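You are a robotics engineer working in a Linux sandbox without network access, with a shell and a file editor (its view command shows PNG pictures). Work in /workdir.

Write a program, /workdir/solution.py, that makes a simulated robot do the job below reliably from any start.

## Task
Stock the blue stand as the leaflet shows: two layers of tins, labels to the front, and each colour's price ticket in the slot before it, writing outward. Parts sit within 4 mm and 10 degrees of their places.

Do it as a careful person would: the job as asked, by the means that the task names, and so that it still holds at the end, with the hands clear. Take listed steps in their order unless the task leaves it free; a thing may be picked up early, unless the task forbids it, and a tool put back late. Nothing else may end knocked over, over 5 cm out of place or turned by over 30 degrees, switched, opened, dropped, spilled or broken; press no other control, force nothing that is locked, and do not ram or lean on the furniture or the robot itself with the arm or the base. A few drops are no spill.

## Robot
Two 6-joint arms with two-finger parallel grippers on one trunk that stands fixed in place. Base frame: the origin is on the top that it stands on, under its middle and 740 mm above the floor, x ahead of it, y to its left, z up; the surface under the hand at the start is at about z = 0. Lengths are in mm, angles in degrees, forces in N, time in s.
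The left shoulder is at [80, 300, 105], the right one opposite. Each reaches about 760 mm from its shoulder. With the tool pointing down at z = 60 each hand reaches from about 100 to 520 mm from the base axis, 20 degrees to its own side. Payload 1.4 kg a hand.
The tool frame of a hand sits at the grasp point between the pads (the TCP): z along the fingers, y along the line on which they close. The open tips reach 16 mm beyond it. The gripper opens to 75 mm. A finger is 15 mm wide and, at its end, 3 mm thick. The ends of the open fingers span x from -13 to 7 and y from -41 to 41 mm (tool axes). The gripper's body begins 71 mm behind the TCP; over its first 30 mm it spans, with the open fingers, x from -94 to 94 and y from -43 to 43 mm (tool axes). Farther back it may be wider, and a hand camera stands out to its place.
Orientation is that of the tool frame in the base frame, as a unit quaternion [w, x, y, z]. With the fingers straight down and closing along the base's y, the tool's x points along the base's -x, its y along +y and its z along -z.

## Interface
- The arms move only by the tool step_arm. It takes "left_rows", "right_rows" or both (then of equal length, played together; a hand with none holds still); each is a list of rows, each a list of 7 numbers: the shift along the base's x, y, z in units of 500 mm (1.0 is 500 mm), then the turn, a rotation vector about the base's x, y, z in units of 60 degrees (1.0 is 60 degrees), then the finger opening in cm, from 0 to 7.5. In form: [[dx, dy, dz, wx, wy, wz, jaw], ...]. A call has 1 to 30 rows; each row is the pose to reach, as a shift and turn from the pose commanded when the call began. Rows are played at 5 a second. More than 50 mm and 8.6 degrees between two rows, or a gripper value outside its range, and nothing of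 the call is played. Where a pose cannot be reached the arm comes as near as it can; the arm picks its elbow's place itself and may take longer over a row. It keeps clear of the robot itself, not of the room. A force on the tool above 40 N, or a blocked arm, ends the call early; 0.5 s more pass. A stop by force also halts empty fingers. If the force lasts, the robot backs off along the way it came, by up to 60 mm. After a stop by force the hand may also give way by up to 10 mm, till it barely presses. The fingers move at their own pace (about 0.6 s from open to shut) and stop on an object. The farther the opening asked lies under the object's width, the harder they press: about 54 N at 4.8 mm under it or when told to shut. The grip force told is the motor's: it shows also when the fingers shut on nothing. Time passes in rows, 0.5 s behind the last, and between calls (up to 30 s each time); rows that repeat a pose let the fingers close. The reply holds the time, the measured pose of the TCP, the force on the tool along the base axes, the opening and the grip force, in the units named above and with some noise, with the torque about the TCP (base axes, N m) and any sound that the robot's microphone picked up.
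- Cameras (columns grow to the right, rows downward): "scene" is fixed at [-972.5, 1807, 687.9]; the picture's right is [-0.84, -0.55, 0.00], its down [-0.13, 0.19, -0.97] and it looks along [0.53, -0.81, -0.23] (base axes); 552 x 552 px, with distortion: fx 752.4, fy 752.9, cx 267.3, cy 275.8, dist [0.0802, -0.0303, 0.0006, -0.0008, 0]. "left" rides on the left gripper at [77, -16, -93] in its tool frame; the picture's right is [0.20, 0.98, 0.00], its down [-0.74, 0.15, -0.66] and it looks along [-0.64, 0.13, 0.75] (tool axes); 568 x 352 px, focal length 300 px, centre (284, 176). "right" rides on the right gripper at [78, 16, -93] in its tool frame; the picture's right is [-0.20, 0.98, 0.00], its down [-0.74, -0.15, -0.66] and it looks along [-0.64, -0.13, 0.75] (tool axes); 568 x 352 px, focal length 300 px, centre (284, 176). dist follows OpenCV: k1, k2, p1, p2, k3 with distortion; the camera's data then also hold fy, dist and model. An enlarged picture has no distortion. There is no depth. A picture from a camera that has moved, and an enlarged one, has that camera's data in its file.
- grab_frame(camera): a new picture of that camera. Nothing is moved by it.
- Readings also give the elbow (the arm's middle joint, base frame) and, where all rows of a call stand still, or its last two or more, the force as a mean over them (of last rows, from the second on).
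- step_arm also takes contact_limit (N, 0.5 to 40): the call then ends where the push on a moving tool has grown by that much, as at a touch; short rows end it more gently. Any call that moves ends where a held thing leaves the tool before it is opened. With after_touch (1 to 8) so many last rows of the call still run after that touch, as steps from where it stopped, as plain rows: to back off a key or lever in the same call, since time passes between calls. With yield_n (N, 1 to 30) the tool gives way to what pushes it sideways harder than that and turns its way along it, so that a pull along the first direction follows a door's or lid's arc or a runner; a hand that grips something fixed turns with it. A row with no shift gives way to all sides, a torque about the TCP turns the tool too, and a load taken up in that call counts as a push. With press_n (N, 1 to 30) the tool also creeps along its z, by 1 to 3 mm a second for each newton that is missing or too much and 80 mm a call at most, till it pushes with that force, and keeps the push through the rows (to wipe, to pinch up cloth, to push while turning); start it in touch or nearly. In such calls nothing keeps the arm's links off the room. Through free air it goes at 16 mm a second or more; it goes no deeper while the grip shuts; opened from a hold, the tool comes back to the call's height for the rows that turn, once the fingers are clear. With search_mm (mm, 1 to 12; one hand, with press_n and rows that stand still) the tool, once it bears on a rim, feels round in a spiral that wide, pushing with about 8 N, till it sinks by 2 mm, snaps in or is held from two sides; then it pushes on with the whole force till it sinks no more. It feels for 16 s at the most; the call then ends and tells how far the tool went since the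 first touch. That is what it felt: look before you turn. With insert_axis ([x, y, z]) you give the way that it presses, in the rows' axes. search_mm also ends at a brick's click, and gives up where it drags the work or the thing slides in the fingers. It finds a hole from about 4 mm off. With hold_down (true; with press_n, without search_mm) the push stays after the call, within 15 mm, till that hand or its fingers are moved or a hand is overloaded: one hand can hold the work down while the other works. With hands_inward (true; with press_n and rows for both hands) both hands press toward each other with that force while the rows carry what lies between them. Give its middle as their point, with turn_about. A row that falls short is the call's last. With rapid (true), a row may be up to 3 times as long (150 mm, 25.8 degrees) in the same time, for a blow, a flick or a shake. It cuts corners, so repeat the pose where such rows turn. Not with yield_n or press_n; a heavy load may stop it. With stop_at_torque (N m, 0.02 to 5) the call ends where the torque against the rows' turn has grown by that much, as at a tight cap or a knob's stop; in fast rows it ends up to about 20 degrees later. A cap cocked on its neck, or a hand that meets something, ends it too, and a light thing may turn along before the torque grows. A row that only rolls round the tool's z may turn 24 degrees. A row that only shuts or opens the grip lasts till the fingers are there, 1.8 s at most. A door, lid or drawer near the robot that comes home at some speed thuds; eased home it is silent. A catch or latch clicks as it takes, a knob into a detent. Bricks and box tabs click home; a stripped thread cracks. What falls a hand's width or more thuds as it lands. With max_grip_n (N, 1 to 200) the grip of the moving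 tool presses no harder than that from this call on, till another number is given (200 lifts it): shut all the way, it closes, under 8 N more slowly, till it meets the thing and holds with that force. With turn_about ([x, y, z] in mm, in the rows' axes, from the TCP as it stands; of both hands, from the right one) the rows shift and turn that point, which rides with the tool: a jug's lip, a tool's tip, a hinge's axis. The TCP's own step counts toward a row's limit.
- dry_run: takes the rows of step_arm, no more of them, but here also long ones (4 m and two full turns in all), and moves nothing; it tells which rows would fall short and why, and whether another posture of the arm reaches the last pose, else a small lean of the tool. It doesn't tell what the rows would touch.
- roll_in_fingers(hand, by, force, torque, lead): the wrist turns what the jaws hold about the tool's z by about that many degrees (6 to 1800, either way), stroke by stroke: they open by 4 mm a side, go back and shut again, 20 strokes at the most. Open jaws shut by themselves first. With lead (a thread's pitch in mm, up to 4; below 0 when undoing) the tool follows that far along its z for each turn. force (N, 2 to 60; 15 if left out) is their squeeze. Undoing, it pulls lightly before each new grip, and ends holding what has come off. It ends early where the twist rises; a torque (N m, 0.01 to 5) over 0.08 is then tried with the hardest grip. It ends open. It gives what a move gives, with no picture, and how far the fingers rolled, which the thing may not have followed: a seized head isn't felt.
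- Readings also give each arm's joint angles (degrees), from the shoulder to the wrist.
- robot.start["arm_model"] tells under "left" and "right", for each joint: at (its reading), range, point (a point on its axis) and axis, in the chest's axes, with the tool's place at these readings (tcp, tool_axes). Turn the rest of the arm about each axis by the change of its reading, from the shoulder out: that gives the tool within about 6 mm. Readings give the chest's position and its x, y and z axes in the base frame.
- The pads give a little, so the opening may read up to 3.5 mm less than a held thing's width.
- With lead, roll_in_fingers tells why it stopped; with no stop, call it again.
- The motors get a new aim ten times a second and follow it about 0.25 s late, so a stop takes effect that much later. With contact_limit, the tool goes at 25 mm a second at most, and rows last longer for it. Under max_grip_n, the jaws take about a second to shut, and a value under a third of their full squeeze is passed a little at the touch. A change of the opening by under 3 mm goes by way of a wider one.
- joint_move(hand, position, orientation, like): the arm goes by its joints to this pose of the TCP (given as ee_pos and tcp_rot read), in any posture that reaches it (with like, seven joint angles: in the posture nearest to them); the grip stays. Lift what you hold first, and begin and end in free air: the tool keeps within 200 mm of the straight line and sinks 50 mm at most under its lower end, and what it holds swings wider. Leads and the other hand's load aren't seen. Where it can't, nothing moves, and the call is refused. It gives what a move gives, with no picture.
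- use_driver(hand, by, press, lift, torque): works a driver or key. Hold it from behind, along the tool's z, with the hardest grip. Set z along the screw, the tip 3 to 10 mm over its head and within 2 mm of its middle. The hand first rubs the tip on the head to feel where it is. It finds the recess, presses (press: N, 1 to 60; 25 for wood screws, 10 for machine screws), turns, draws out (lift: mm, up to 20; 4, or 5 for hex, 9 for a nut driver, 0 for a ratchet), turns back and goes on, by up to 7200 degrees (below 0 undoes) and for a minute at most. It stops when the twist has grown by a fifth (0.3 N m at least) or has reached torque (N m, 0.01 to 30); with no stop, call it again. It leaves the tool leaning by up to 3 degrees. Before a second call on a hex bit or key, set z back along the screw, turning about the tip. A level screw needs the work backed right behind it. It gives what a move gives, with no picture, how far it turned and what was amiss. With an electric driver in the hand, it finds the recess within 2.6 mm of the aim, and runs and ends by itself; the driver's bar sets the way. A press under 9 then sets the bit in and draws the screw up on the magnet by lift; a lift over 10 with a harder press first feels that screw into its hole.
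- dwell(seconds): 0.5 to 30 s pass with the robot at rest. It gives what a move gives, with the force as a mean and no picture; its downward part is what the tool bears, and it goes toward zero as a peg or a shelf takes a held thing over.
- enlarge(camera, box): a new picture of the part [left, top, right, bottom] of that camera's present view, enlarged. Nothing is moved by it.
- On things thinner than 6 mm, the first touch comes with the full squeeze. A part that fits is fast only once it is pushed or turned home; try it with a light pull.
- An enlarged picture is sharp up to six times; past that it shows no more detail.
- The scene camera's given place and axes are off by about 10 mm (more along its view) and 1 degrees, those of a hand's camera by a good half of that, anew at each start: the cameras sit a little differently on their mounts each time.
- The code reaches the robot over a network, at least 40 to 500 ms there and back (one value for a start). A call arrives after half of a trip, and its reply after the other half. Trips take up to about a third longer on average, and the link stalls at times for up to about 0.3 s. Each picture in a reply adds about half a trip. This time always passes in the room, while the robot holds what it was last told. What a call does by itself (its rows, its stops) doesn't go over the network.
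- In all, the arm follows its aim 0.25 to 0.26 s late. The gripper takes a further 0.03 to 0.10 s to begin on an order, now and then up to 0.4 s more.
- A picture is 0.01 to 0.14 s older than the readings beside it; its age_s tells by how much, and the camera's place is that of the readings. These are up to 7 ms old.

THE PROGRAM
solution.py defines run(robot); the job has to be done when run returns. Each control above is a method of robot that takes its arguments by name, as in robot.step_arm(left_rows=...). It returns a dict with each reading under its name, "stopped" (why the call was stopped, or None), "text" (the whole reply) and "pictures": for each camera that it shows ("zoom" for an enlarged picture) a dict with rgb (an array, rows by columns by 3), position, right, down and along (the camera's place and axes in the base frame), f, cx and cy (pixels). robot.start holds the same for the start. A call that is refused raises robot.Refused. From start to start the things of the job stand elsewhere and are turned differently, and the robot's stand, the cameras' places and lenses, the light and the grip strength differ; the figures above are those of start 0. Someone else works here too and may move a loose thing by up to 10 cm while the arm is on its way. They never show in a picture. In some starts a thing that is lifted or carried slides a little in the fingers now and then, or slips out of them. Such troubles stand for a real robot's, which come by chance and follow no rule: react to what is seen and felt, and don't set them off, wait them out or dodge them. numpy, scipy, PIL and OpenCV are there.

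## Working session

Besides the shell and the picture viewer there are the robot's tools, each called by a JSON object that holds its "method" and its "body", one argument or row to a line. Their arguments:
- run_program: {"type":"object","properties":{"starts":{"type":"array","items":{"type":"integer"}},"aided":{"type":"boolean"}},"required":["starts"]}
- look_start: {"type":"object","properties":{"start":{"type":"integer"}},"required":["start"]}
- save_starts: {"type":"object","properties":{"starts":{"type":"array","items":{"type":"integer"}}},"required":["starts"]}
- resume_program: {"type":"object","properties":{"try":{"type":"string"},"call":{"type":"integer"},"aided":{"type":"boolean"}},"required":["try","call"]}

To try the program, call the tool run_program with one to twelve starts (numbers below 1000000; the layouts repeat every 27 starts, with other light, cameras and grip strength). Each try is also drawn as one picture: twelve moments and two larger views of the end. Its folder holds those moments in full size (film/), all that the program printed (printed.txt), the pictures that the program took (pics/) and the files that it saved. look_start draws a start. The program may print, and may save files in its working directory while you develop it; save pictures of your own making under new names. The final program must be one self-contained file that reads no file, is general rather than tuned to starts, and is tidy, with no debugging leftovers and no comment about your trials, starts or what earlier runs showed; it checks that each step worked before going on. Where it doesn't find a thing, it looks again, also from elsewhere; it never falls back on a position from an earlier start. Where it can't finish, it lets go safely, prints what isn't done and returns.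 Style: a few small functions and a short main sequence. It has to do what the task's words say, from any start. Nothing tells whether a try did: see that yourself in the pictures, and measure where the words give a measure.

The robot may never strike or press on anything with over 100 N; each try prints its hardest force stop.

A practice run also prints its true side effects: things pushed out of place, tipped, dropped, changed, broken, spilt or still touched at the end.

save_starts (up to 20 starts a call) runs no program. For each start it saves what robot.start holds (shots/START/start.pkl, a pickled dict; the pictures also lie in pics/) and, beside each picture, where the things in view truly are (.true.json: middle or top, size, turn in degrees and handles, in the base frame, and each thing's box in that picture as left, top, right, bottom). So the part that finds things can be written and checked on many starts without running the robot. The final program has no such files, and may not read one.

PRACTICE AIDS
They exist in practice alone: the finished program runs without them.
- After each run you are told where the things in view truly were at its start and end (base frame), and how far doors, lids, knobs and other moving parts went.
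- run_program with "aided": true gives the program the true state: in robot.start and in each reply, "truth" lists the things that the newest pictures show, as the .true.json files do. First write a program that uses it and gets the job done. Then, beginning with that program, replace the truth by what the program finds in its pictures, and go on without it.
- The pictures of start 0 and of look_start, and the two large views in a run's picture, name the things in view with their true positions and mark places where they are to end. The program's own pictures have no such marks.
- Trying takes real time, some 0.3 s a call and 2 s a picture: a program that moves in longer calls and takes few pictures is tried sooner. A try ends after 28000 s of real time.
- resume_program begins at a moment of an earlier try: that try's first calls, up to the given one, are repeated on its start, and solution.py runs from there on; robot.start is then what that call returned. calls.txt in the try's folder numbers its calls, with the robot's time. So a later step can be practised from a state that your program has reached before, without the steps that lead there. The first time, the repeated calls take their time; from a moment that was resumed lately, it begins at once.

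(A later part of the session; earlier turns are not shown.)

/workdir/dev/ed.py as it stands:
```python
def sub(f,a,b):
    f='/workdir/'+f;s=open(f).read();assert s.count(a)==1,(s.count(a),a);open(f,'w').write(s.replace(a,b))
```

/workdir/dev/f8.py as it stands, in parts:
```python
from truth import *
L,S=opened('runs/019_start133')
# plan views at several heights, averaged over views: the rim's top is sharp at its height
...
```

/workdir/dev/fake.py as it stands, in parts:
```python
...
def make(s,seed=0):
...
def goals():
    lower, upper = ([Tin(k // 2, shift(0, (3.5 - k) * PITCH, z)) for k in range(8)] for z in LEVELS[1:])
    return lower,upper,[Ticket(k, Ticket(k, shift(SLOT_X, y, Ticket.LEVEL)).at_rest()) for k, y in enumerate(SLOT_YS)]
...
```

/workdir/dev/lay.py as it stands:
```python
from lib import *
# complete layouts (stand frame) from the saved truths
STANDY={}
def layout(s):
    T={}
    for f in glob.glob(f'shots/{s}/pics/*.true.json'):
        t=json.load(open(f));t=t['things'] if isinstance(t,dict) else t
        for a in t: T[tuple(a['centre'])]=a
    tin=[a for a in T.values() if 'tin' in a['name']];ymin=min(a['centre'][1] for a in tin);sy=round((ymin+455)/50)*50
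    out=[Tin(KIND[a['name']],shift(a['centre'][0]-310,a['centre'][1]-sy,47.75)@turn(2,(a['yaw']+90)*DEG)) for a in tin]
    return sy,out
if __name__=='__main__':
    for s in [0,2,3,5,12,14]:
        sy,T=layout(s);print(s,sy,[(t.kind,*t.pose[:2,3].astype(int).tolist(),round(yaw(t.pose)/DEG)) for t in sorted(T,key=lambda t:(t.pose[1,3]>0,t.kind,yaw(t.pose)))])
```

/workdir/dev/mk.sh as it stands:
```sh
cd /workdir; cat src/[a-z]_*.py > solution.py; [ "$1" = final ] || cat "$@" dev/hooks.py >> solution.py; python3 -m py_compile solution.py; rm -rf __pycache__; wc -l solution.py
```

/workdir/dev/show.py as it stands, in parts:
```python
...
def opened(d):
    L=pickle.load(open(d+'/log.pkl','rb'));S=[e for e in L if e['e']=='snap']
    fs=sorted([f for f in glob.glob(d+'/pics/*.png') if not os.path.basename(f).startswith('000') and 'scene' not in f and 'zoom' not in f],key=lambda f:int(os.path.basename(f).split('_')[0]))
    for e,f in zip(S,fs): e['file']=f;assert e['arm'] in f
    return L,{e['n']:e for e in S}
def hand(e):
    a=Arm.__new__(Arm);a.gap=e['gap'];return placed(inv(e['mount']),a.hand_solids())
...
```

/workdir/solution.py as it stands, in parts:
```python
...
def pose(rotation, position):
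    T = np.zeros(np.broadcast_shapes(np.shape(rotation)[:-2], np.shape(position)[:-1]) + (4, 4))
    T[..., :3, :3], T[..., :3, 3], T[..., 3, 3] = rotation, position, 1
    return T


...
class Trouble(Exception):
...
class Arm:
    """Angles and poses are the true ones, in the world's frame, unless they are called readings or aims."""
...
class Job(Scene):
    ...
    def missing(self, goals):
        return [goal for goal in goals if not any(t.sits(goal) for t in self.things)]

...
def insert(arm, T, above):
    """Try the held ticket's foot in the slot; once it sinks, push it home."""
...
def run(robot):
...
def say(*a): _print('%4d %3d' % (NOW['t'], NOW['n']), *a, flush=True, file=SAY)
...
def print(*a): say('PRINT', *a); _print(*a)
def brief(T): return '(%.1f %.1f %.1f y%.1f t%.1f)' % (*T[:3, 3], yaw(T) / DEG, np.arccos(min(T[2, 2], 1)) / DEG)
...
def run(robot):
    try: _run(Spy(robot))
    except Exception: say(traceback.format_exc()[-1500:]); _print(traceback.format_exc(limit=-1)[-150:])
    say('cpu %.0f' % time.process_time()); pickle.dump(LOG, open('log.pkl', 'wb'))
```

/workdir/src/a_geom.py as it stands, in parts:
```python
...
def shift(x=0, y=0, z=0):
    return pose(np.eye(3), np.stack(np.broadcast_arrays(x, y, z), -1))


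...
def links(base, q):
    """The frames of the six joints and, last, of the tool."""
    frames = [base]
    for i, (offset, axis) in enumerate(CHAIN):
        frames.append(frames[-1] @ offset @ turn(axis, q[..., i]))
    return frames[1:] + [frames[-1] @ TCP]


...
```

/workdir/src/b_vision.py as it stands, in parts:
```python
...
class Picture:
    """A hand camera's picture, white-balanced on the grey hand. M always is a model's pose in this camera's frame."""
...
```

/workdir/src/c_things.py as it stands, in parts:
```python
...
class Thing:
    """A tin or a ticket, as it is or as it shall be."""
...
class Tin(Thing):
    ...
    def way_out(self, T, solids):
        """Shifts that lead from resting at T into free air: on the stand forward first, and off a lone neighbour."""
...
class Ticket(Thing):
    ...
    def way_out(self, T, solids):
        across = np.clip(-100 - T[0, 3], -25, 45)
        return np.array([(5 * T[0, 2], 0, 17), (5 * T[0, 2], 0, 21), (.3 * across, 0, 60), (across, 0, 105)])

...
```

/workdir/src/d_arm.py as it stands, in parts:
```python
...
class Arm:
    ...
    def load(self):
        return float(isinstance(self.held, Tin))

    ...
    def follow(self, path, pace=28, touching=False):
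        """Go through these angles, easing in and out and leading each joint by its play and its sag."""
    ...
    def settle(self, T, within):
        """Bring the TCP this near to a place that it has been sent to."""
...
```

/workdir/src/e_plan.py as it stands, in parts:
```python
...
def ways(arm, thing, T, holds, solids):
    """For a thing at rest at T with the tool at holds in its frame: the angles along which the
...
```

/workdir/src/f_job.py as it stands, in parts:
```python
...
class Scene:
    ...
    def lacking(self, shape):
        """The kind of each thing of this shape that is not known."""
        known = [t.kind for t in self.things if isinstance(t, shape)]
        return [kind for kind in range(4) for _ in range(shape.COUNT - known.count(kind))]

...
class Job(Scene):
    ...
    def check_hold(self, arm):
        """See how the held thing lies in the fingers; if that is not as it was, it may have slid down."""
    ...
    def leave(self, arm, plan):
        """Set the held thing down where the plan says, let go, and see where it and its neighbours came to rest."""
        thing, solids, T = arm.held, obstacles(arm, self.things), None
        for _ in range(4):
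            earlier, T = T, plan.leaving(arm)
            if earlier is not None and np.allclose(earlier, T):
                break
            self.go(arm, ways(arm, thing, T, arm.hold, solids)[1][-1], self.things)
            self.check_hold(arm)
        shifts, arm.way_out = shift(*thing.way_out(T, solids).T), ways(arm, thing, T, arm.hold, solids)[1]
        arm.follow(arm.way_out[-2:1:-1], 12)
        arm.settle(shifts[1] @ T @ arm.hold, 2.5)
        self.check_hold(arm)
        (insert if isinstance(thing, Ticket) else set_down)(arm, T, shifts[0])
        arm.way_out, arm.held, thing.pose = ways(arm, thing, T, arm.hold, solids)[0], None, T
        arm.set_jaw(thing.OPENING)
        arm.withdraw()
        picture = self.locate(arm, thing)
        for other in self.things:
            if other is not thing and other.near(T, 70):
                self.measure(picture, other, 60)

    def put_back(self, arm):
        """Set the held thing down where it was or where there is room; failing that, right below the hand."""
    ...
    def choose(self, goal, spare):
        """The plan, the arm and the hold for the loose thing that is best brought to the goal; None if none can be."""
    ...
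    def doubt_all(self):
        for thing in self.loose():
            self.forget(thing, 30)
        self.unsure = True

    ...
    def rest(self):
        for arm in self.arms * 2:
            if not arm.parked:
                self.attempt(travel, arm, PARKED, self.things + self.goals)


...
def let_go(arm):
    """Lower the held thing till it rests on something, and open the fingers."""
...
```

```bash
cd /workdir; export OMP_NUM_THREADS=1 PYTHONPATH=$PYTHONPATH:dev; cat > /tmp/e.py <<'E'
from ed import sub
f='src/f_job.py'
sub(f,'''        shifts, arm.way_out = shift(*thing.way_out(T, solids).T), ways(arm, thing, T, arm.hold, solids)[1]
        arm.follow(arm.way_out[-2:1:-1], 12)
        arm.settle(shifts[1] @ T @ arm.hold, 2.5)
        self.check_hold(arm)
        (insert if isinstance(thing, Ticket) else set_down)(arm, T, shifts[0])
''','''        arm.way_out = ways(arm, thing, T, arm.hold, solids)[1]
        arm.follow(arm.way_out[-2:1:-1], 12)
        arm.settle(links(arm.base, arm.way_out[2])[-1], 2.5)
        self.check_hold(arm)
        (insert if isinstance(thing, Ticket) else set_down)(arm, T, shift(*thing.way_out(T, solids)[0]))
''')
E
python3 /tmp/e.py; DBG=1 python3 dev/fake2.py stand 9 | grep -v "'\.\{23\}', '\.\{23\}'"
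```

```text
take [array([0, 0, 0, 0, 0, 0, 0, 0, 0, 0, 0, 0, 0, 0, 0, 0, 0, 0, 2, 1, 0, 0, 0]), array([0, 0, 0, 0, 0, 0, 0, 0, 0, 0, 0, 0, 2, 2, 0, 0, 0, 0, 0, 0, 0, 0, 0])]
held [[36 36 36 36 36 36 36 36 36 36 36 36 36 36 36  0 36 36 36 36 36  0  0]
 [36 36 36 36 36 36 36 36 36 36 36 36 36 36 36 36 36 36 36 36 36 36 36]]
[ 0.  27.8 61.8] [0. 0. 1.] 4.764257431030273 ['..#..#####.............', '..######.#.............']
[ 0.  83.2 61.8] [0. 0. 1.] 4.764256954193115 ['...#####...............', '..########.............']
[ 51.4 409.   47.8] [0. 0. 1.] 0.27669650316238403 ['..########.............', '.......................']
[-30.  384.8  47.8] [0. 0. 1.] 0.3291231691837311 ['..#########............', '.......###.............']
[132.1 434.4  47.8] [0. 0. 1.] 0.3102818727493286 ['..#########............', '.......................']
[ 108.5 -445.5   47.8] [0. 0. 1.] 0.23681484162807465 ['.......................', '..#...####.............']
[ -39.3 -453.8   47.8] [0. 0. 1.] 0.27784308791160583 ['.......................', '..#...#.###............']
[ -45.  -372.    47.8] [0. 0. 1.] 0.2631215751171112 ['.......................', '###########.....#......']
[ 98.3 271.8  47.8] [0. 0. 1.] 1.6229193210601807 ['..########.............', '.......#...............']
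[226.8 320.   43.8] [0. 0. 1.] 2.006686263717711 ['###..#####......#......', '.......................']
[-143.2  320.    43.8] [0. 0. 1.] 2.063795454800129 ['##########......#......', '.##..#####.............']
[226.8 400.   43.8] [0. 0. 1.] 2.004820696078241 ['..##.#####.............', '.......................']
[286.8 360.   43.8] [0. 0. 1.] 2.004232364706695 ['.#....####.............', '.......................']
[ 215.3 -320.    43.8] [0. 0. 1.] 2.008126209490001 ['.......................', '..#..#####.............']
[-154.7 -320.    43.8] [0. 0. 1.] 2.0155883925035596 ['.......................', '##########......#......']
[ 215.3 -400.    43.8] [0. 0. 1.] 2.007609684020281 ['.......................', '..#...###..............']
[-154.7 -400.    43.8] [0. 0. 1.] 2.001443677349016 ['.......................', '##########......#......']
[ 275.3 -360.    43.8] [0. 0. 1.] 2.0013482397189364 ['.......................', '.......###.............']
[-214.7 -360.    43.8] [0. 0. 1.] 2.0000650364818284 ['.......................', '##########......#......']
[ 0.  55.5 44.5] [0. 1. 0.] 52.412255059878945 ['..................##...', '...........###......#..']
[ 0.  55.5 44.5] [ 0. -1.  0.] 34.00714670573339 ['............##.........', '...........#......###..']
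[ 91.7 421.7  30.5] [1.  0.3 0. ] 54.34297764536579 ['............###........', '.......................']
[ 91.7 421.7  30.5] [-1.  -0.3  0. ] 41.651195131922236 ['.................###...', '.......................']
[ -42.1 -412.9   30.5] [-0.1  1.   0. ] 37.95027674742392 ['.......................', '..................#....']
[ -42.1 -412.9   30.5] [ 0.1 -1.   0. ] 56.3586322805118 ['.......................', '.............#.........']
[226.8 360.   26.5] [0. 1. 0.] 39.75587785677568 ['...........##....##....', '.......................']
[256.8 340.   26.5] [0.8 0.6 0. ] 72.98479378841033 ['..............#........', '.......................']
[226.8 360.   26.5] [ 0. -1.  0.] 52.51839156302354 ['.............##....##..', '.......................']
[256.8 380.   26.5] [ 0.8 -0.6  0. ] 72.69754412365823 ['..............##.......', '.......................']
[256.8 340.   26.5] [-0.8 -0.6  0. ] 38.36312895963633 ['.................#.....', '.......................']
[256.8 380.   26.5] [-0.8  0.6  0. ] 19.576725296140985 ['................##.....', '.......................']
[ 245.3 -340.    26.5] [ 0.8 -0.6  0. ] 72.77935060709191 ['.......................', '..............#........']
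[-154.7 -360.    26.5] [ 0. -1.  0.] 53.76232320745264 ['.......................', '............####.......']
[-184.7 -340.    26.5] [-0.8 -0.6  0. ] 35.36040015398885 ['.......................', '...........###....##...']
[ 245.3 -380.    26.5] [0.8 0.6 0. ] 57.069848631745515 ['.......................', '....................#..']
[-154.7 -360.    26.5] [0. 1. 0.] 17.943567533997935 ['.......................', '................####...']
[-184.7 -380.    26.5] [-0.8  0.6  0. ] 16.95643705030954 ['.......................', '.........##.....####...']
[ 245.3 -340.    26.5] [-0.8  0.6  0. ] 35.97343256486391 ['.......................', '.................#.....']
[ 245.3 -380.    26.5] [-0.8 -0.6  0. ] 57.071856796876126 ['.......................', '...........#...........']
[-184.7 -340.    26.5] [0.8 0.6 0. ] 35.35839198885823 ['.......................', '............##....###..']
[-184.7 -380.    26.5] [ 0.8 -0.6  0. ] 53.76235509253754 ['.......................', '............####.....##']
[-1.2 58.5 44.5] [0.1 1.  0. ] 53.32648385090936 ['..................##...', '............##.........']
```

```bash
cd /workdir; export OMP_NUM_THREADS=1 PYTHONPATH=$PYTHONPATH:dev; cat > dev/drops.py <<'E'


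# ---- development: provoke drops to practise the recovery
TIN_RATE, LAST_TICKET = .08, True
DR = dict(rng=None, left=None, done=False)
def _drops():
    play, take, catch_up = Arm.play, Job.take, Job.catch_up
    def take2(s, arm, thing, hold):
        DR['rng'] = DR['rng'] or np.random.default_rng(int(abs(arm.params[7]) * 1e9))
        last = isinstance(thing, Ticket) and len(s.missing(s.goals)) == 1
        DR['left'] = DR['rng'].integers(7, 30) if (last and LAST_TICKET) or (isinstance(thing, Tin) and DR['rng'].random() < TIN_RATE) else None
        take(s, arm, thing, hold)
    def play2(s, aims, **k):
        if not s.held or DR['left'] is None: return play(s, aims, **k)
        if DR['left'] >= len(aims):
            DR['left'] -= len(aims); return play(s, aims, **k)
        n, DR['left'] = DR['left'], None
        if n: play(s, aims[:n])
        if s.held.pose[2, 3] < (95 if isinstance(s.held, Tin) else 65): return play(s, aims[n:])
        say('DROP', s.held, brief(s.held.pose)); DR['done'] = isinstance(s.held, Ticket)
        s.jaw = s.held.WIDTH + 6; play(s, np.vstack([aims[n:n + 3], aims[n:n + 3][-1:]])); s.jaw = 0; play(s, s.aim[None])
        say('NOT DROPPED')
    def catch_up2(s):
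        catch_up(s)
        if DR['done']: raise Trouble('practice ends')
    Arm.play, Job.take, Job.catch_up = play2, take2, catch_up2
_drops()
E
sh dev/mk.sh dev/drops.py; cp -r src old/src_020; python3 - <<'E'
import ast,sys
sys.path.insert(0,'/workdir')
import subprocess
print(subprocess.run('cd /tmp && python3 -m pyflakes /workdir/solution.py',shell=True,capture_output=True,text=True))
E
```

```text
1587 solution.py
CompletedProcess(args='cd /tmp && python3 -m pyflakes /workdir/solution.py', returncode=1, stdout='', stderr='
python3.13: No module named pyflakes\n')
```

```bash
cd /workdir; export OMP_NUM_THREADS=1 PYTHONPATH=$PYTHONPATH:dev; cat > /tmp/q.py <<'E'
import fake
from fake import *
import truth
L,S=truth.opened('runs/019_start133');E=list(S.values())
job,st,sy=make(25);G=goals();job.stages=[G[0]]
for n in 'discover locate measure catch_up forget check_hold doubt_all'.split(): delattr(job,n)
Thing.fit=lambda *a:.6
k=[40]
def snap(things):
    k[0]+=1;e=E[k[0]];return Picture(load(e['file']),e['camera'],truth.hand(e))
for a in job.arms: a.snap=snap
job.unsure=False
plan,arm,hold=job.choose(G[0][0],4);job.take(arm,plan.thing,hold);print(arm.held)
if arm.held:
    job.put_back(arm);print(arm.held)
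plan,arm,hold=job.choose(G[0][0],4);job.take(arm,plan.thing,hold);print(arm.held)
if arm.held: let_go(arm)
arm.origin=plan.thing.pose;arm.lost=(plan.thing,np.array([[0,300.],[20,200]]));t=time.time();job.catch_up();print(k,time.time()-t,job.lacking(Tin))
job.doubt_all();job.rest()
E
time python3 /tmp/q.py
```

```text
green tin at y -450, z 152
None
green tin at y -450, z 152
[60] 11.063721418380737 []
real	0m29.037s
user	0m27.848s
sys	0m1.357s
```

{"method": "run_program", "body": {
  "starts": [189,191,192,194,195,198,200,202,204,207,210,214],
  "aided": true
}}

```text
start 189: the program ran to its end; ended at 1473 s after 673 calls; force stops 0; side effects: none; picture: runs/020_start189/film.png
truly, at the start (base frame, mm): sardine tin middle [209.0, -417.0, 48.0], turned -124.0 degrees; sardine tin middle [226.0, 406.0, 48.0], turned -68.0 degrees; sardine tin middle [359.0, -499.0, 48.0], turned -111.0 degrees; sardine tin middle [368.0, 318.0, 48.0], turned -32.0 degrees; price ticket middle [156.0, -61.0, 29.0], turned -72.0 degrees; chili sardine tin middle [285.0, -374.0, 48.0], turned -112.0 degrees; chili sardine tin middle [210.0, -334.0, 48.0], turned -117.0 degrees; chili sardine tin middle [285.0, -458.0, 48.0], turned -20.0 degrees; chili sardine tin middle [220.0, 241.0, 48.0], turned -45.0 degrees; price ticket middle [94.0, 128.0, 29.0], turned -72.0 degrees; corned beef tin middle [368.0, 235.0, 48.0], turned -151.0 degrees; corned beef tin middle [210.0, -499.0, 48.0], turned -110.0 degrees; corned beef tin middle [293.0, 279.0, 48.0], turned -100.0 degrees; corned beef tin middle [375.0, 400.0, 48.0], turned -86.0 degrees; price ticket middle [188.0, -156.0, 29.0], turned -72.0 degrees; meat loaf tin middle [357.0, -331.0, 48.0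], turned -56.0 degrees
truly, at the end (base frame, mm): sardine tin middle [308.0, 145.0, 62.0], turned -90.0 degrees; sardine tin middle [312.0, 90.0, 149.0], turned -89.0 degrees; sardine tin middle [310.0, 88.0, 62.0], turned -89.0 degrees; sardine tin middle [311.0, 144.0, 149.0], turned -90.0 degrees; price ticket middle [236.0, 117.0, 31.0], turned -90.0 degrees; chili sardine tin middle [308.0, -21.0, 62.0], turned -90.0 degrees; chili sardine tin middle [310.0, 33.0, 149.0], turned -90.0 degrees; chili sardine tin middle [309.0, 34.0, 62.0], turned -89.0 degrees; chili sardine tin middle [309.0, -23.0, 149.0], turned -90.0 degrees; price ticket middle [236.0, 5.0, 31.0], turned -90.0 degrees; corned beef tin middle [310.0, -133.0, 149.0], turned -90.0 degrees; corned beef tin middle [311.0, -77.0, 149.0], turned -89.0 degrees; corned beef tin middle [311.0, -78.0, 62.0], turned -89.0 degrees; corned beef tin middle [310.0, -132.0, 62.0], turned -90.0 degrees; price ticket middle [236.0, -104.0, 31.0], turned -90.0 degrees; meat loaf tin middle [310.0, -245.0, 149.0], turned -90.0 degrees
take: it slipped out of the fingers
leave: it slipped out of the fingers
stopped: practice ends
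not done: orange ticket at y -166, z 30

start 191: the program ran to its end; ended at 1399 s after 665 calls; force stops 0; side effects: none; picture: runs/020_start191/film.png
truly, at the start (base frame, mm): sardine tin middle [213.0, -512.0, 48.0], turned -129.0 degrees; sardine tin middle [240.0, 303.0, 48.0], turned -70.0 degrees; sardine tin middle [355.0, -607.0, 48.0], turned -116.0 degrees; sardine tin middle [380.0, 211.0, 48.0], turned -33.0 degrees; price ticket middle [168.0, -204.0, 29.0], turned -99.0 degrees; chili sardine tin middle [292.0, -476.0, 48.0], turned -117.0 degrees; chili sardine tin middle [221.0, -429.0, 48.0], turned -122.0 degrees; chili sardine tin middle [285.0, -559.0, 48.0], turned -25.0 degrees; chili sardine tin middle [228.0, 138.0, 48.0], turned -47.0 degrees; price ticket middle [201.0, -8.0, 29.0], turned -99.0 degrees; corned beef tin middle [377.0, 127.0, 48.0], turned -153.0 degrees; corned beef tin middle [207.0, -594.0, 48.0], turned -115.0 degrees; corned beef tin middle [303.0, 174.0, 48.0], turned -102.0 degrees; corned beef tin middle [388.0, 293.0, 48.0], turned -88.0 degrees; price ticket middle [152.0, -303.0, 29.0], turned -99.0 degrees; meat loaf tin middle [368.0, -439.0, 48.0], turned -61.0 degrees
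truly, at the end (base frame, mm): sardine tin middle [311.0, 45.0, 62.0], turned -90.0 degrees; sardine tin middle [310.0, -11.0, 149.0], turned -90.0 degrees; sardine tin middle [310.0, -10.0, 62.0], turned -89.0 degrees; sardine tin middle [311.0, 44.0, 149.0], turned -90.0 degrees; price ticket middle [237.0, 16.0, 31.0], turned -90.0 degrees; chili sardine tin middle [308.0, -66.0, 62.0], turned -89.0 degrees; chili sardine tin middle [310.0, -122.0, 149.0], turned -90.0 degrees; chili sardine tin middle [309.0, -123.0, 62.0], turned -90.0 degrees; chili sardine tin middle [312.0, -67.0, 149.0], turned -89.0 degrees; price ticket middle [237.0, -93.0, 31.0], turned -90.0 degrees; corned beef tin middle [310.0, -177.0, 149.0], turned -90.0 degrees; corned beef tin middle [309.0, -178.0, 62.0], turned -90.0 degrees; corned beef tin middle [311.0, -233.0, 149.0], turned -90.0 degrees; corned beef tin middle [310.0, -232.0, 62.0], turned -90.0 degrees; price ticket middle [237.0, -204.0, 31.0], turned -90.0 degrees; meat loaf tin middle [311.0, -290.0, 149.0], turned -90.0 degrees

start 192: the program ran to its end; ended at 1786 s after 801 calls; force stops 0; side effects: none; picture: runs/020_start192/film.png
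truly, at the start (base frame, mm): sardine tin middle [226.0, -320.0, 48.0], turned -125.0 degrees; sardine tin middle [265.0, 495.0, 48.0], turned -62.0 degrees; sardine tin middle [374.0, -404.0, 48.0], turned -112.0 degrees; sardine tin middle [416.0, 423.0, 48.0], turned -25.0 degrees; price ticket middle [131.0, -1.0, 29.0], turned -107.0 degrees; chili sardine tin middle [302.0, -278.0, 48.0], turned -113.0 degrees; chili sardine tin middle [228.0, -237.0, 48.0], turned -118.0 degrees; chili sardine tin middle [301.0, -362.0, 48.0], turned -21.0 degrees; chili sardine tin middle [276.0, 330.0, 48.0], turned -39.0 degrees; corned beef tin middle [424.0, 340.0, 48.0], turned -145.0 degrees; corned beef tin middle [226.0, -402.0, 48.0], turned -111.0 degrees; corned beef tin middle [345.0, 376.0, 48.0], turned -94.0 degrees; corned beef tin middle [413.0, 505.0, 48.0], turned -80.0 degrees; price ticket middle [102.0, -96.0, 29.0], turned -107.0 degrees; meat loaf tin middle [376.0, -236.0, 48.0], turned -57.0 degrees; meat loaf tin middle [342.0, 459.0, 48.0], turned -101.0 degrees
truly, at the end (base frame, mm): sardine tin middle [310.0, 189.0, 62.0], turned -90.0 degrees; sardine tin middle [311.0, 189.0, 149.0], turned -89.0 degrees; sardine tin middle [310.0, 244.0, 62.0], turned -89.0 degrees; sardine tin middle [310.0, 245.0, 149.0], turned -89.0 degrees; price ticket middle [166.0, 9.0, 23.0], turned -107.0 degrees; chili sardine tin middle [309.0, 78.0, 62.0], turned -90.0 degrees; chili sardine tin middle [309.0, 135.0, 149.0], turned -90.0 degrees; chili sardine tin middle [309.0, 133.0, 62.0], turned -89.0 degrees; chili sardine tin middle [310.0, 79.0, 149.0], turned -90.0 degrees; price ticket middle [236.0, 106.0, 31.0], turned -90.0 degrees; corned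 beef tin middle [311.0, -33.0, 149.0], turned -89.0 degrees; corned beef tin middle [309.0, 22.0, 62.0], turned -90.0 degrees; corned beef tin middle [309.0, 23.0, 149.0], turned -91.0 degrees; corned beef tin middle [309.0, -35.0, 62.0], turned -90.0 degrees; price ticket middle [238.0, -5.0, 31.0], turned -90.0 degrees; meat loaf tin middle [309.0, -143.0, 149.0], turned -90.0 degrees
take: it slipped out of the fingers
leave: it slipped out of the fingers
take: the grip missed
take: the grip missed
take: the grip missed
take: the grip missed
take: the grip missed
take: the grip missed
take: the grip missed
take: the grip missed
take: the grip missed
take: the grip missed
leave: it slipped out of the fingers
stopped: practice ends
not done: green ticket at y 166, z 30

start 194: the program ran to its end; ended at 2292 s after 858 calls; force stops 0; side effects: none; picture: runs/020_start194/film.png
truly, at the start (base frame, mm): sardine tin middle [234.0, -322.0, 48.0], turned -122.0 degrees; sardine tin middle [251.0, 495.0, 48.0], turned -68.0 degrees; sardine tin middle [386.0, -399.0, 48.0], turned -109.0 degrees; sardine tin middle [394.0, 409.0, 48.0], turned -31.0 degrees; price ticket middle [124.0, -8.0, 29.0], turned -107.0 degrees; chili sardine tin middle [308.0, -277.0, 48.0], turned -110.0 degrees; chili sardine tin middle [232.0, -239.0, 48.0], turned -115.0 degrees; chili sardine tin middle [311.0, -360.0, 48.0], turned -18.0 degrees; chili sardine tin middle [245.0, 330.0, 48.0], turned -45.0 degrees; corned beef tin middle [394.0, 325.0, 48.0], turned -151.0 degrees; corned beef tin middle [238.0, -404.0, 48.0], turned -108.0 degrees; corned beef tin middle [319.0, 369.0, 48.0], turned -99.0 degrees; corned beef tin middle [399.0, 491.0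, 48.0], turned -86.0 degrees; price ticket middle [95.0, -103.0, 29.0], turned -107.0 degrees; meat loaf tin middle [379.0, -231.0, 48.0], turned -54.0 degrees; meat loaf tin middle [324.0, 452.0, 48.0], turned -107.0 degrees
truly, at the end (base frame, mm): sardine tin middle [310.0, 189.0, 62.0], turned -89.0 degrees; sardine tin middle [311.0, 246.0, 149.0], turned -90.0 degrees; sardine tin middle [310.0, 245.0, 62.0], turned -89.0 degrees; sardine tin middle [310.0, 188.0, 149.0], turned -89.0 degrees; price ticket middle [205.0, 63.0, 23.0], turned -102.0 degrees; chili sardine tin middle [311.0, 78.0, 62.0], turned -90.0 degrees; chili sardine tin middle [310.0, 78.0, 149.0], turned -90.0 degrees; chili sardine tin middle [311.0, 135.0, 62.0], turned -88.0 degrees; chili sardine tin middle [311.0, 133.0, 149.0], turned -89.0 degrees; price ticket middle [237.0, 105.0, 31.0], turned -90.0 degrees; corned beef tin middle [309.0, -34.0, 149.0], turned -90.0 degrees; corned beef tin middle [310.0, 22.0, 149.0], turned -91.0 degrees; price ticket middle [237.0, -5.0, 31.0], turned -90.0 degrees; meat loaf tin middle [310.0, -144.0, 149.0], turned -90.0 degrees; meat loaf tin middle [308.0, -145.0, 62.0], turned -90.0 degrees; meat loaf tin middle [310.0, -89.0, 149.0], turned -90.0 degrees
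leave: it slipped out of the fingers
leave: it slipped out of the fingers
leave: it slipped out of the fingers
stopped: practice ends
not done: green ticket at y 166, z 30

start 195: the program ran to its end; ended at 2008 s after 699 calls; force stops 0; side effects: none; picture: runs/020_start195/film.png
truly, at the start (base frame, mm): sardine tin middle [190.0, -523.0, 48.0], turned -124.0 degrees; sardine tin middle [186.0, 314.0, 48.0], turned -63.0 degrees; sardine tin middle [340.0, -603.0, 48.0], turned -110.0 degrees; sardine tin middle [334.0, 238.0, 48.0], turned -27.0 degrees; price ticket middle [151.0, -230.0, 29.0], turned -91.0 degrees; chili sardine tin middle [265.0, -479.0, 48.0], turned -111.0 degrees; chili sardine tin middle [189.0, -439.0, 48.0], turned -116.0 degrees; chili sardine tin middle [266.0, -563.0, 48.0], turned -19.0 degrees; chili sardine tin middle [192.0, 149.0, 48.0], turned -41.0 degrees; price ticket middle [155.0, -30.0, 29.0], turned -91.0 degrees; corned beef tin middle [341.0, 154.0, 48.0], turned -146.0 degrees; corned beef tin middle [191.0, -605.0, 48.0], turned -109.0 degrees; corned beef tin middle [263.0, 192.0, 48.0], turned -95.0 degrees; corned beef tin middle [334.0, 320.0, 48.0], turned -82.0 degrees; price ticket middle [150.0, -329.0, 29.0], turned -91.0 degrees; meat loaf tin middle [337.0, -435.0, 48.0], turned -56.0 degrees
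truly, at the end (base frame, mm): sardine tin middle [307.0, 45.0, 62.0], turned -89.0 degrees; sardine tin middle [312.0, -10.0, 149.0], turned -89.0 degrees; sardine tin middle [309.0, -12.0, 62.0], turned -89.0 degrees; sardine tin middle [311.0, 45.0, 149.0], turned -90.0 degrees; price ticket middle [151.0, -230.0, 29.0], turned -91.0 degrees; chili sardine tin middle [309.0, -66.0, 62.0], turned -89.0 degrees; chili sardine tin middle [311.0, -66.0, 149.0], turned -89.0 degrees; chili sardine tin middle [309.0, -123.0, 62.0], turned -90.0 degrees; chili sardine tin middle [311.0, -122.0, 149.0], turned -90.0 degrees; price ticket middle [155.0, -30.0, 29.0], turned -91.0 degrees; corned beef tin middle [310.0, -232.0, 149.0], turned -90.0 degrees; corned beef tin middle [310.0, -179.0, 62.0], turned -90.0 degrees; corned beef tin middle [309.0, -233.0, 62.0], turned -89.0 degrees; corned beef tin middle [439.0, 342.0, 27.0], turned 97.0 degrees; price ticket middle [150.0, -329.0, 29.0], turned -91.0 degrees; meat loaf tin middle [310.0, -289.0, 149.0], turned -89.0 degrees
take: it slipped out of the fingers
leave: it slipped out of the fingers
leave: it slipped out of the fingers
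stopped: the yellow tin at y -27, z 149 cannot be placed
not done: yellow tin at y -27, z 149
not done: green ticket at y 166, z 30
not done: red ticket at y 55, z 30
not done: yellow ticket at y -55, z 30
not done: orange ticket at y -166, z 30

start 198: the program ran to its end; ended at 1698 s after 686 calls; force stops 0; side effects: none; picture: runs/020_start198/film.png
truly, at the start (base frame, mm): sardine tin middle [265.0, -522.0, 48.0], turned -121.0 degrees; sardine tin middle [297.0, 314.0, 48.0], turned -78.0 degrees; sardine tin middle [419.0, -594.0, 48.0], turned -107.0 degrees; sardine tin middle [422.0, 203.0, 48.0], turned -41.0 degrees; price ticket middle [150.0, -236.0, 29.0], turned -90.0 degrees; chili sardine tin middle [338.0, -475.0, 48.0], turned -109.0 degrees; chili sardine tin middle [260.0, -439.0, 48.0], turned -113.0 degrees; chili sardine tin middle [343.0, -558.0, 48.0], turned -17.0 degrees; chili sardine tin middle [262.0, 152.0, 48.0], turned -55.0 degrees; price ticket middle [149.0, -37.0, 29.0], turned -90.0 degrees; corned beef tin middle [408.0, 121.0, 48.0], turned -161.0 degrees; corned beef tin middle [271.0, -604.0, 48.0], turned -106.0 degrees; corned beef tin middle [342.0, 177.0, 48.0], turned -109.0 degrees; corned beef tin middle [442.0, 283.0, 48.0], turned -96.0 degrees; price ticket middle [150.0, -336.0, 29.0], turned -90.0 degrees; meat loaf tin middle [407.0, -427.0, 48.0], turned -53.0 degrees
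truly, at the end (base frame, mm): sardine tin middle [311.0, 42.0, 62.0], turned -92.0 degrees; sardine tin middle [310.0, -12.0, 149.0], turned -90.0 degrees; sardine tin middle [310.0, -12.0, 62.0], turned -89.0 degrees; sardine tin middle [311.0, 45.0, 149.0], turned -90.0 degrees; price ticket middle [236.0, 16.0, 31.0], turned -90.0 degrees; chili sardine tin middle [309.0, -67.0, 62.0], turned -89.0 degrees; chili sardine tin middle [309.0, -122.0, 149.0], turned -90.0 degrees; chili sardine tin middle [308.0, -122.0, 62.0], turned -89.0 degrees; chili sardine tin middle [309.0, -67.0, 149.0], turned -90.0 degrees; price ticket middle [187.0, -36.0, 23.0], turned -89.0 degrees; corned beef tin middle [310.0, -234.0, 149.0], turned -90.0 degrees; corned beef tin middle [310.0, -177.0, 149.0], turned -90.0 degrees; corned beef tin middle [310.0, -177.0, 62.0], turned -90.0 degrees; corned beef tin middle [310.0, -233.0, 62.0], turned -90.0 degrees; price ticket middle [236.0, -207.0, 31.0], turned -90.0 degrees; meat loaf tin middle [310.0, -288.0, 149.0], turned -89.0 degrees
leave: it slipped out of the fingers
take: it slipped out of the fingers
stopped: practice ends
not done: red ticket at y 55, z 30

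start 200: the program ran to its end; ended at 1586 s after 531 calls; force stops 0; side effects: none; picture: runs/020_start200/film.png
truly, at the start (base frame, mm): sardine tin middle [213.0, -421.0, 48.0], turned -125.0 degrees; sardine tin middle [260.0, 420.0, 48.0], turned -65.0 degrees; sardine tin middle [362.0, -504.0, 48.0], turned -111.0 degrees; sardine tin middle [407.0, 341.0, 48.0], turned -28.0 degrees; price ticket middle [155.0, -49.0, 29.0], turned -80.0 degrees; chili sardine tin middle [289.0, -379.0, 48.0], turned -112.0 degrees; chili sardine tin middle [214.0, -338.0, 48.0], turned -117.0 degrees; chili sardine tin middle [288.0, -463.0, 48.0], turned -20.0 degrees; chili sardine tin middle [263.0, 254.0, 48.0], turned -42.0 degrees; corned beef tin middle [411.0, 257.0, 48.0], turned -148.0 degrees; corned beef tin middle [213.0, -503.0, 48.0], turned -110.0 degrees; corned beef tin middle [334.0, 297.0, 48.0], turned -96.0 degrees; corned beef tin middle [408.0, 423.0, 48.0], turned -83.0 degrees; price ticket middle [172.0, -147.0, 29.0], turned -80.0 degrees; meat loaf tin middle [362.0, -336.0, 48.0], turned -57.0 degrees; meat loaf tin middle [335.0, 380.0, 48.0], turned -104.0 degrees
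truly, at the end (base frame, mm): sardine tin middle [313.0, 147.0, 62.0], turned -82.0 degrees; sardine tin middle [260.0, 420.0, 48.0], turned -65.0 degrees; sardine tin middle [312.0, 94.0, 62.0], turned -97.0 degrees; sardine tin middle [407.0, 341.0, 48.0], turned -28.0 degrees; price ticket middle [155.0, -49.0, 29.0], turned -80.0 degrees; chili sardine tin middle [318.0, 40.0, 49.0], turned 83.0 degrees; chili sardine tin middle [214.0, -338.0, 48.0], turned -117.0 degrees; chili sardine tin middle [335.0, 379.0, 48.0], turned -33.0 degrees; chili sardine tin middle [263.0, 254.0, 48.0], turned -42.0 degrees; corned beef tin middle [411.0, 257.0, 48.0], turned -148.0 degrees; corned beef tin middle [213.0, -503.0, 48.0], turned -110.0 degrees; corned beef tin middle [307.0, -80.0, 62.0], turned -88.0 degrees; corned beef tin middle [307.0, -134.0, 62.0], turned -87.0 degrees; price ticket middle [172.0, -147.0, 29.0], turned -80.0 degrees; meat loaf tin middle [362.0, -336.0, 48.0], turned -57.0 degrees; meat loaf tin middle [310.0, -244.0, 62.0], turned -90.0 degrees
leave: it slipped out of the fingers
leave: something is in the way
leave: something is in the way
leave: something is in the way
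stopped: the red tin at y 83, z 61 cannot be placed
not done: red tin at y 83, z 61
not done: red tin at y 27, z 61
not done: green tin at y 194, z 149
not done: green tin at y 138, z 149
not done: red tin at y 83, z 149
not done: red tin at y 27, z 149
not done: yellow tin at y -27, z 149
not done: yellow tin at y -83, z 149
not done: orange tin at y -138, z 149
not done: orange tin at y -194, z 149
not done: green ticket at y 166, z 30
not done: red ticket at y 55, z 30
not done: yellow ticket at y -55, z 30
not done: orange ticket at y -166, z 30

start 202: the program ran to its end; ended at 1434 s after 419 calls; force stops 0; side effects: none; picture: runs/020_start202/film.png
truly, at the start (base frame, mm): sardine tin middle [220.0, -474.0, 48.0], turned -120.0 degrees; sardine tin middle [240.0, 350.0, 48.0], turned -69.0 degrees; sardine tin middle [375.0, -543.0, 48.0], turned -106.0 degrees; sardine tin middle [381.0, 260.0, 48.0], turned -33.0 degrees; price ticket middle [157.0, -123.0, 29.0], turned -87.0 degrees; chili sardine tin middle [292.0, -425.0, 48.0], turned -108.0 degrees; chili sardine tin middle [214.0, -391.0, 48.0], turned -112.0 degrees; chili sardine tin middle [298.0, -508.0, 48.0], turned -16.0 degrees; chili sardine tin middle [231.0, 185.0, 48.0], turned -47.0 degrees; price ticket middle [147.0, 76.0, 29.0], turned -87.0 degrees; corned beef tin middle [379.0, 176.0, 48.0], turned -152.0 degrees; corned beef tin middle [305.0, 222.0, 48.0], turned -101.0 degrees; corned beef tin middle [389.0, 341.0, 48.0], turned -87.0 degrees; price ticket middle [162.0, -223.0, 29.0], turned -87.0 degrees; meat loaf tin middle [361.0, -376.0, 48.0], turned -52.0 degrees; meat loaf tin middle [313.0, 305.0, 48.0], turned -108.0 degrees
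truly, at the end (base frame, mm): sardine tin middle [309.0, 92.0, 62.0], turned -91.0 degrees; sardine tin middle [241.0, 350.0, 48.0], turned -69.0 degrees; sardine tin middle [381.0, 260.0, 48.0], turned -33.0 degrees; price ticket middle [157.0, -123.0, 29.0], turned -87.0 degrees; chili sardine tin middle [292.0, -425.0, 48.0], turned -108.0 degrees; chili sardine tin middle [214.0, -391.0, 48.0], turned -112.0 degrees; chili sardine tin middle [309.0, -72.0, 62.0], turned -89.0 degrees; chili sardine tin middle [231.0, 185.0, 48.0], turned -47.0 degrees; price ticket middle [147.0, 76.0, 29.0], turned -87.0 degrees; corned beef tin middle [379.0, 176.0, 48.0], turned -152.0 degrees; corned beef tin middle [227.0, -555.0, 48.0], turned -105.0 degrees; corned beef tin middle [311.0, -129.0, 62.0], turned -89.0 degrees; price ticket middle [162.0, -223.0, 29.0], turned -87.0 degrees; meat loaf tin middle [327.0, -1.0, 45.0], turned 0.0 degrees; meat loaf tin middle [235.0, 269.0, 48.0], turned -78.0 degrees; price ticket middle [152.0, -24.0, 29.0], turned -87.0 degrees
take: it slipped out of the fingers
take: something is in the way
stopped: the orange tin at y -194, z 61 cannot be placed
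not done: green tin at y 138, z 61
not done: red tin at y 83, z 61
not done: orange tin at y -138, z 61
not done: orange tin at y -194, z 61
not done: green tin at y 194, z 149
not done: green tin at y 138, z 149
not done: red tin at y 83, z 149
not done: red tin at y 27, z 149
not done: yellow tin at y -27, z 149
not done: yellow tin at y -83, z 149
not done: orange tin at y -138, z 149
not done: orange tin at y -194, z 149
not done: green ticket at y 166, z 30
not done: red ticket at y 55, z 30
not done: yellow ticket at y -55, z 30
not done: orange ticket at y -166, z 30

start 204: the program ran to its end; ended at 1593 s after 657 calls; force stops 0; side effects: none; picture: runs/020_start204/film.png
truly, at the start (base frame, mm): sardine tin middle [202.0, -522.0, 48.0], turned -121.0 degrees; sardine tin middle [207.0, 315.0, 48.0], turned -65.0 degrees; sardine tin middle [356.0, -594.0, 48.0], turned -107.0 degrees; sardine tin middle [353.0, 234.0, 48.0], turned -29.0 degrees; price ticket middle [174.0, -172.0, 29.0], turned -93.0 degrees; chili sardine tin middle [275.0, -474.0, 48.0], turned -109.0 degrees; chili sardine tin middle [198.0, -439.0, 48.0], turned -113.0 degrees; chili sardine tin middle [280.0, -558.0, 48.0], turned -17.0 degrees; chili sardine tin middle [207.0, 150.0, 48.0], turned -43.0 degrees; price ticket middle [185.0, 27.0, 29.0], turned -93.0 degrees; corned beef tin middle [356.0, 150.0, 48.0], turned -148.0 degrees; corned beef tin middle [208.0, -603.0, 48.0], turned -106.0 degrees; corned beef tin middle [279.0, 191.0, 48.0], turned -97.0 degrees; corned beef tin middle [355.0, 316.0, 48.0], turned -84.0 degrees; price ticket middle [169.0, -271.0, 29.0], turned -93.0 degrees; meat loaf tin middle [345.0, -427.0,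 48.0], turned -53.0 degrees
truly, at the end (base frame, mm): sardine tin middle [311.0, 43.0, 62.0], turned -90.0 degrees; sardine tin middle [311.0, -10.0, 149.0], turned -90.0 degrees; sardine tin middle [310.0, -12.0, 62.0], turned -89.0 degrees; sardine tin middle [310.0, 44.0, 149.0], turned -90.0 degrees; price ticket middle [237.0, 17.0, 31.0], turned -90.0 degrees; chili sardine tin middle [309.0, -67.0, 62.0], turned -89.0 degrees; chili sardine tin middle [311.0, -123.0, 149.0], turned -91.0 degrees; chili sardine tin middle [309.0, -122.0, 62.0], turned -89.0 degrees; chili sardine tin middle [310.0, -67.0, 149.0], turned -89.0 degrees; price ticket middle [209.0, 27.0, 23.0], turned -93.0 degrees; corned beef tin middle [310.0, -232.0, 149.0], turned -90.0 degrees; corned beef tin middle [310.0, -177.0, 149.0], turned -90.0 degrees; corned beef tin middle [310.0, -178.0, 62.0], turned -90.0 degrees; corned beef tin middle [310.0, -233.0, 62.0], turned -90.0 degrees; price ticket middle [236.0, -205.0, 31.0], turned -90.0 degrees; meat loaf tin middle [310.0, -289.0, 149.0], turned -89.0 degrees
take: it slipped out of the fingers
leave: it slipped out of the fingers
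stopped: practice ends
not done: red ticket at y 55, z 30

start 207: the program ran to its end; ended at 1660 s after 760 calls; force stops 0; side effects: none; picture: runs/020_start207/film.png
truly, at the start (base frame, mm): sardine tin middle [213.0, -471.0, 48.0], turned -125.0 degrees; sardine tin middle [344.0, 360.0, 48.0], turned -76.0 degrees; sardine tin middle [362.0, -554.0, 48.0], turned -111.0 degrees; sardine tin middle [473.0, 254.0, 48.0], turned -39.0 degrees; price ticket middle [169.0, -150.0, 29.0], turned -94.0 degrees; chili sardine tin middle [289.0, -429.0, 48.0], turned -112.0 degrees; chili sardine tin middle [214.0, -388.0, 48.0], turned -117.0 degrees; chili sardine tin middle [288.0, -513.0, 48.0], turned -20.0 degrees; chili sardine tin middle [316.0, 197.0, 48.0], turned -53.0 degrees; corned beef tin middle [462.0, 171.0, 48.0], turned -159.0 degrees; corned beef tin middle [394.0, 225.0, 48.0], turned -107.0 degrees; corned beef tin middle [490.0, 335.0, 48.0], turned -94.0 degrees; price ticket middle [162.0, -249.0, 29.0], turned -94.0 degrees; meat loaf tin middle [362.0, -386.0, 48.0], turned -57.0 degrees; meat loaf tin middle [411.0, 307.0, 48.0], turned -115.0 degrees; meat loaf tin middle [330.0, 280.0, 48.0], turned -84.0 degrees
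truly, at the end (base frame, mm): sardine tin middle [310.0, 95.0, 62.0], turned -90.0 degrees; sardine tin middle [310.0, 41.0, 149.0], turned -89.0 degrees; sardine tin middle [309.0, 38.0, 62.0], turned -89.0 degrees; sardine tin middle [310.0, 95.0, 149.0], turned -90.0 degrees; price ticket middle [236.0, 66.0, 31.0], turned -90.0 degrees; chili sardine tin middle [309.0, -17.0, 62.0], turned -90.0 degrees; chili sardine tin middle [311.0, -72.0, 149.0], turned -90.0 degrees; chili sardine tin middle [310.0, -72.0, 62.0], turned -90.0 degrees; chili sardine tin middle [310.0, -17.0, 149.0], turned -89.0 degrees; price ticket middle [196.0, -57.0, 12.0], turned -94.0 degrees; corned beef tin middle [311.0, -182.0, 149.0], turned -90.0 degrees; corned beef tin middle [310.0, -128.0, 149.0], turned -90.0 degrees; corned beef tin middle [310.0, -129.0, 62.0], turned -89.0 degrees; corned beef tin middle [310.0, -183.0, 62.0], turned -90.0 degrees; price ticket middle [238.0, -156.0, 31.0], turned -90.0 degrees; meat loaf tin middle [309.0, -293.0, 149.0], turned -90.0 degrees
take: it slipped out of the fingers
leave: it slipped out of the fingers
leave: it slipped out of the fingers
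stopped: practice ends
not done: red ticket at y 55, z 30

start 210: the program ran to its end; ended at 1711 s after 779 calls; force stops 0; side effects: none; picture: runs/020_start210/film.png
truly, at the start (base frame, mm): sardine tin middle [206.0, -423.0, 48.0], turned -124.0 degrees; sardine tin middle [195.0, 388.0, 48.0], turned -58.0 degrees; sardine tin middle [356.0, -504.0, 48.0], turned -110.0 degrees; sardine tin middle [350.0, 327.0, 48.0], turned -21.0 degrees; price ticket middle [161.0, -81.0, 29.0], turned -93.0 degrees; chili sardine tin middle [282.0, -379.0, 48.0], turned -112.0 degrees; chili sardine tin middle [206.0, -340.0, 48.0], turned -116.0 degrees; chili sardine tin middle [282.0, -463.0, 48.0], turned -20.0 degrees; price ticket middle [171.0, 118.0, 29.0], turned -93.0 degrees; corned beef tin middle [365.0, 245.0, 48.0], turned -141.0 degrees; corned beef tin middle [208.0, -505.0, 48.0], turned -109.0 degrees; corned beef tin middle [284.0, 275.0, 48.0], turned -89.0 degrees; corned beef tin middle [342.0, 409.0, 48.0], turned -76.0 degrees; price ticket middle [157.0, -180.0, 29.0], turned -93.0 degrees; meat loaf tin middle [354.0, -336.0, 48.0], turned -56.0 degrees; meat loaf tin middle [274.0, 358.0, 48.0], turned -97.0 degrees
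truly, at the end (base frame, mm): sardine tin middle [310.0, 145.0, 62.0], turned -89.0 degrees; sardine tin middle [310.0, 145.0, 149.0], turned -90.0 degrees; sardine tin middle [312.0, 89.0, 149.0], turned -89.0 degrees; chili sardine tin middle [309.0, -23.0, 62.0], turned -90.0 degrees; chili sardine tin middle [310.0, 34.0, 149.0], turned -90.0 degrees; chili sardine tin middle [310.0, -23.0, 149.0], turned -89.0 degrees; price ticket middle [237.0, 7.0, 31.0], turned -90.0 degrees; corned beef tin middle [310.0, -133.0, 149.0], turned -90.0 degrees; corned beef tin middle [310.0, -78.0, 149.0], turned -89.0 degrees; corned beef tin middle [311.0, -77.0, 62.0], turned -89.0 degrees; corned beef tin middle [310.0, -134.0, 62.0], turned -90.0 degrees; price ticket middle [236.0, -105.0, 31.0], turned -90.0 degrees; meat loaf tin middle [310.0, -246.0, 149.0], turned -90.0 degrees; meat loaf tin middle [310.0, -244.0, 62.0], turned -90.0 degrees; meat loaf tin middle [310.0, -188.0, 62.0], turned -90.0 degrees; meat loaf tin middle [312.0, -189.0, 149.0], turned -90.0 degrees
take: it slipped out of the fingers
take: it slipped out of the fingers
stopped: practice ends
not done: red ticket at y 55, z 30
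not done: orange ticket at y -166, z 30

start 214: the program ran to its end; ended at 1455 s after 634 calls; force stops 0; side effects: none; picture: runs/020_start214/film.png
truly, at the start (base frame, mm): sardine tin middle [244.0, -319.0, 48.0], turned -124.0 degrees; sardine tin middle [200.0, 494.0, 48.0], turned -58.0 degrees; sardine tin middle [393.0, -401.0, 48.0], turned -111.0 degrees; sardine tin middle [355.0, 431.0, 48.0], turned -22.0 degrees; price ticket middle [128.0, -2.0, 29.0], turned -104.0 degrees; chili sardine tin middle [320.0, -276.0, 48.0], turned -112.0 degrees; chili sardine tin middle [245.0, -236.0, 48.0], turned -117.0 degrees; chili sardine tin middle [319.0, -360.0, 48.0], turned -20.0 degrees; chili sardine tin middle [221.0, 330.0, 48.0], turned -36.0 degrees; corned beef tin middle [368.0, 348.0, 48.0], turned -142.0 degrees; corned beef tin middle [245.0, -401.0, 48.0], turned -110.0 degrees; corned beef tin middle [287.0, 380.0, 48.0], turned -90.0 degrees; corned beef tin middle [348.0, 513.0, 48.0], turned -77.0 degrees; price ticket middle [104.0, -99.0, 29.0], turned -104.0 degrees; meat loaf tin middle [392.0, -233.0, 48.0], turned -56.0 degrees; meat loaf tin middle [279.0, 463.0, 48.0], turned -98.0 degrees
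truly, at the end (base frame, mm): sardine tin middle [309.0, 189.0, 62.0], turned -89.0 degrees; sardine tin middle [310.0, 189.0, 149.0], turned -90.0 degrees; sardine tin middle [309.0, 244.0, 62.0], turned -91.0 degrees; sardine tin middle [309.0, 246.0, 149.0], turned -90.0 degrees; price ticket middle [207.0, 217.0, 22.0], turned -90.0 degrees; chili sardine tin middle [309.0, 78.0, 62.0], turned -90.0 degrees; chili sardine tin middle [310.0, 79.0, 149.0], turned -90.0 degrees; chili sardine tin middle [309.0, 133.0, 62.0], turned -90.0 degrees; chili sardine tin middle [310.0, 133.0, 149.0], turned -89.0 degrees; price ticket middle [237.0, 106.0, 31.0], turned -90.0 degrees; corned beef tin middle [310.0, -34.0, 149.0], turned -90.0 degrees; corned beef tin middle [310.0, 23.0, 149.0], turned -90.0 degrees; corned beef tin middle [309.0, 22.0, 62.0], turned -90.0 degrees; corned beef tin middle [308.0, -34.0, 62.0], turned -90.0 degrees; price ticket middle [237.0, -7.0, 31.0], turned -90.0 degrees; meat loaf tin middle [310.0, -89.0, 149.0], turned -90.0 degrees
leave: it slipped out of the fingers
leave: it slipped out of the fingers
leave: it slipped out of the fingers
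stopped: practice ends
not done: green ticket at y 166, z 30
```

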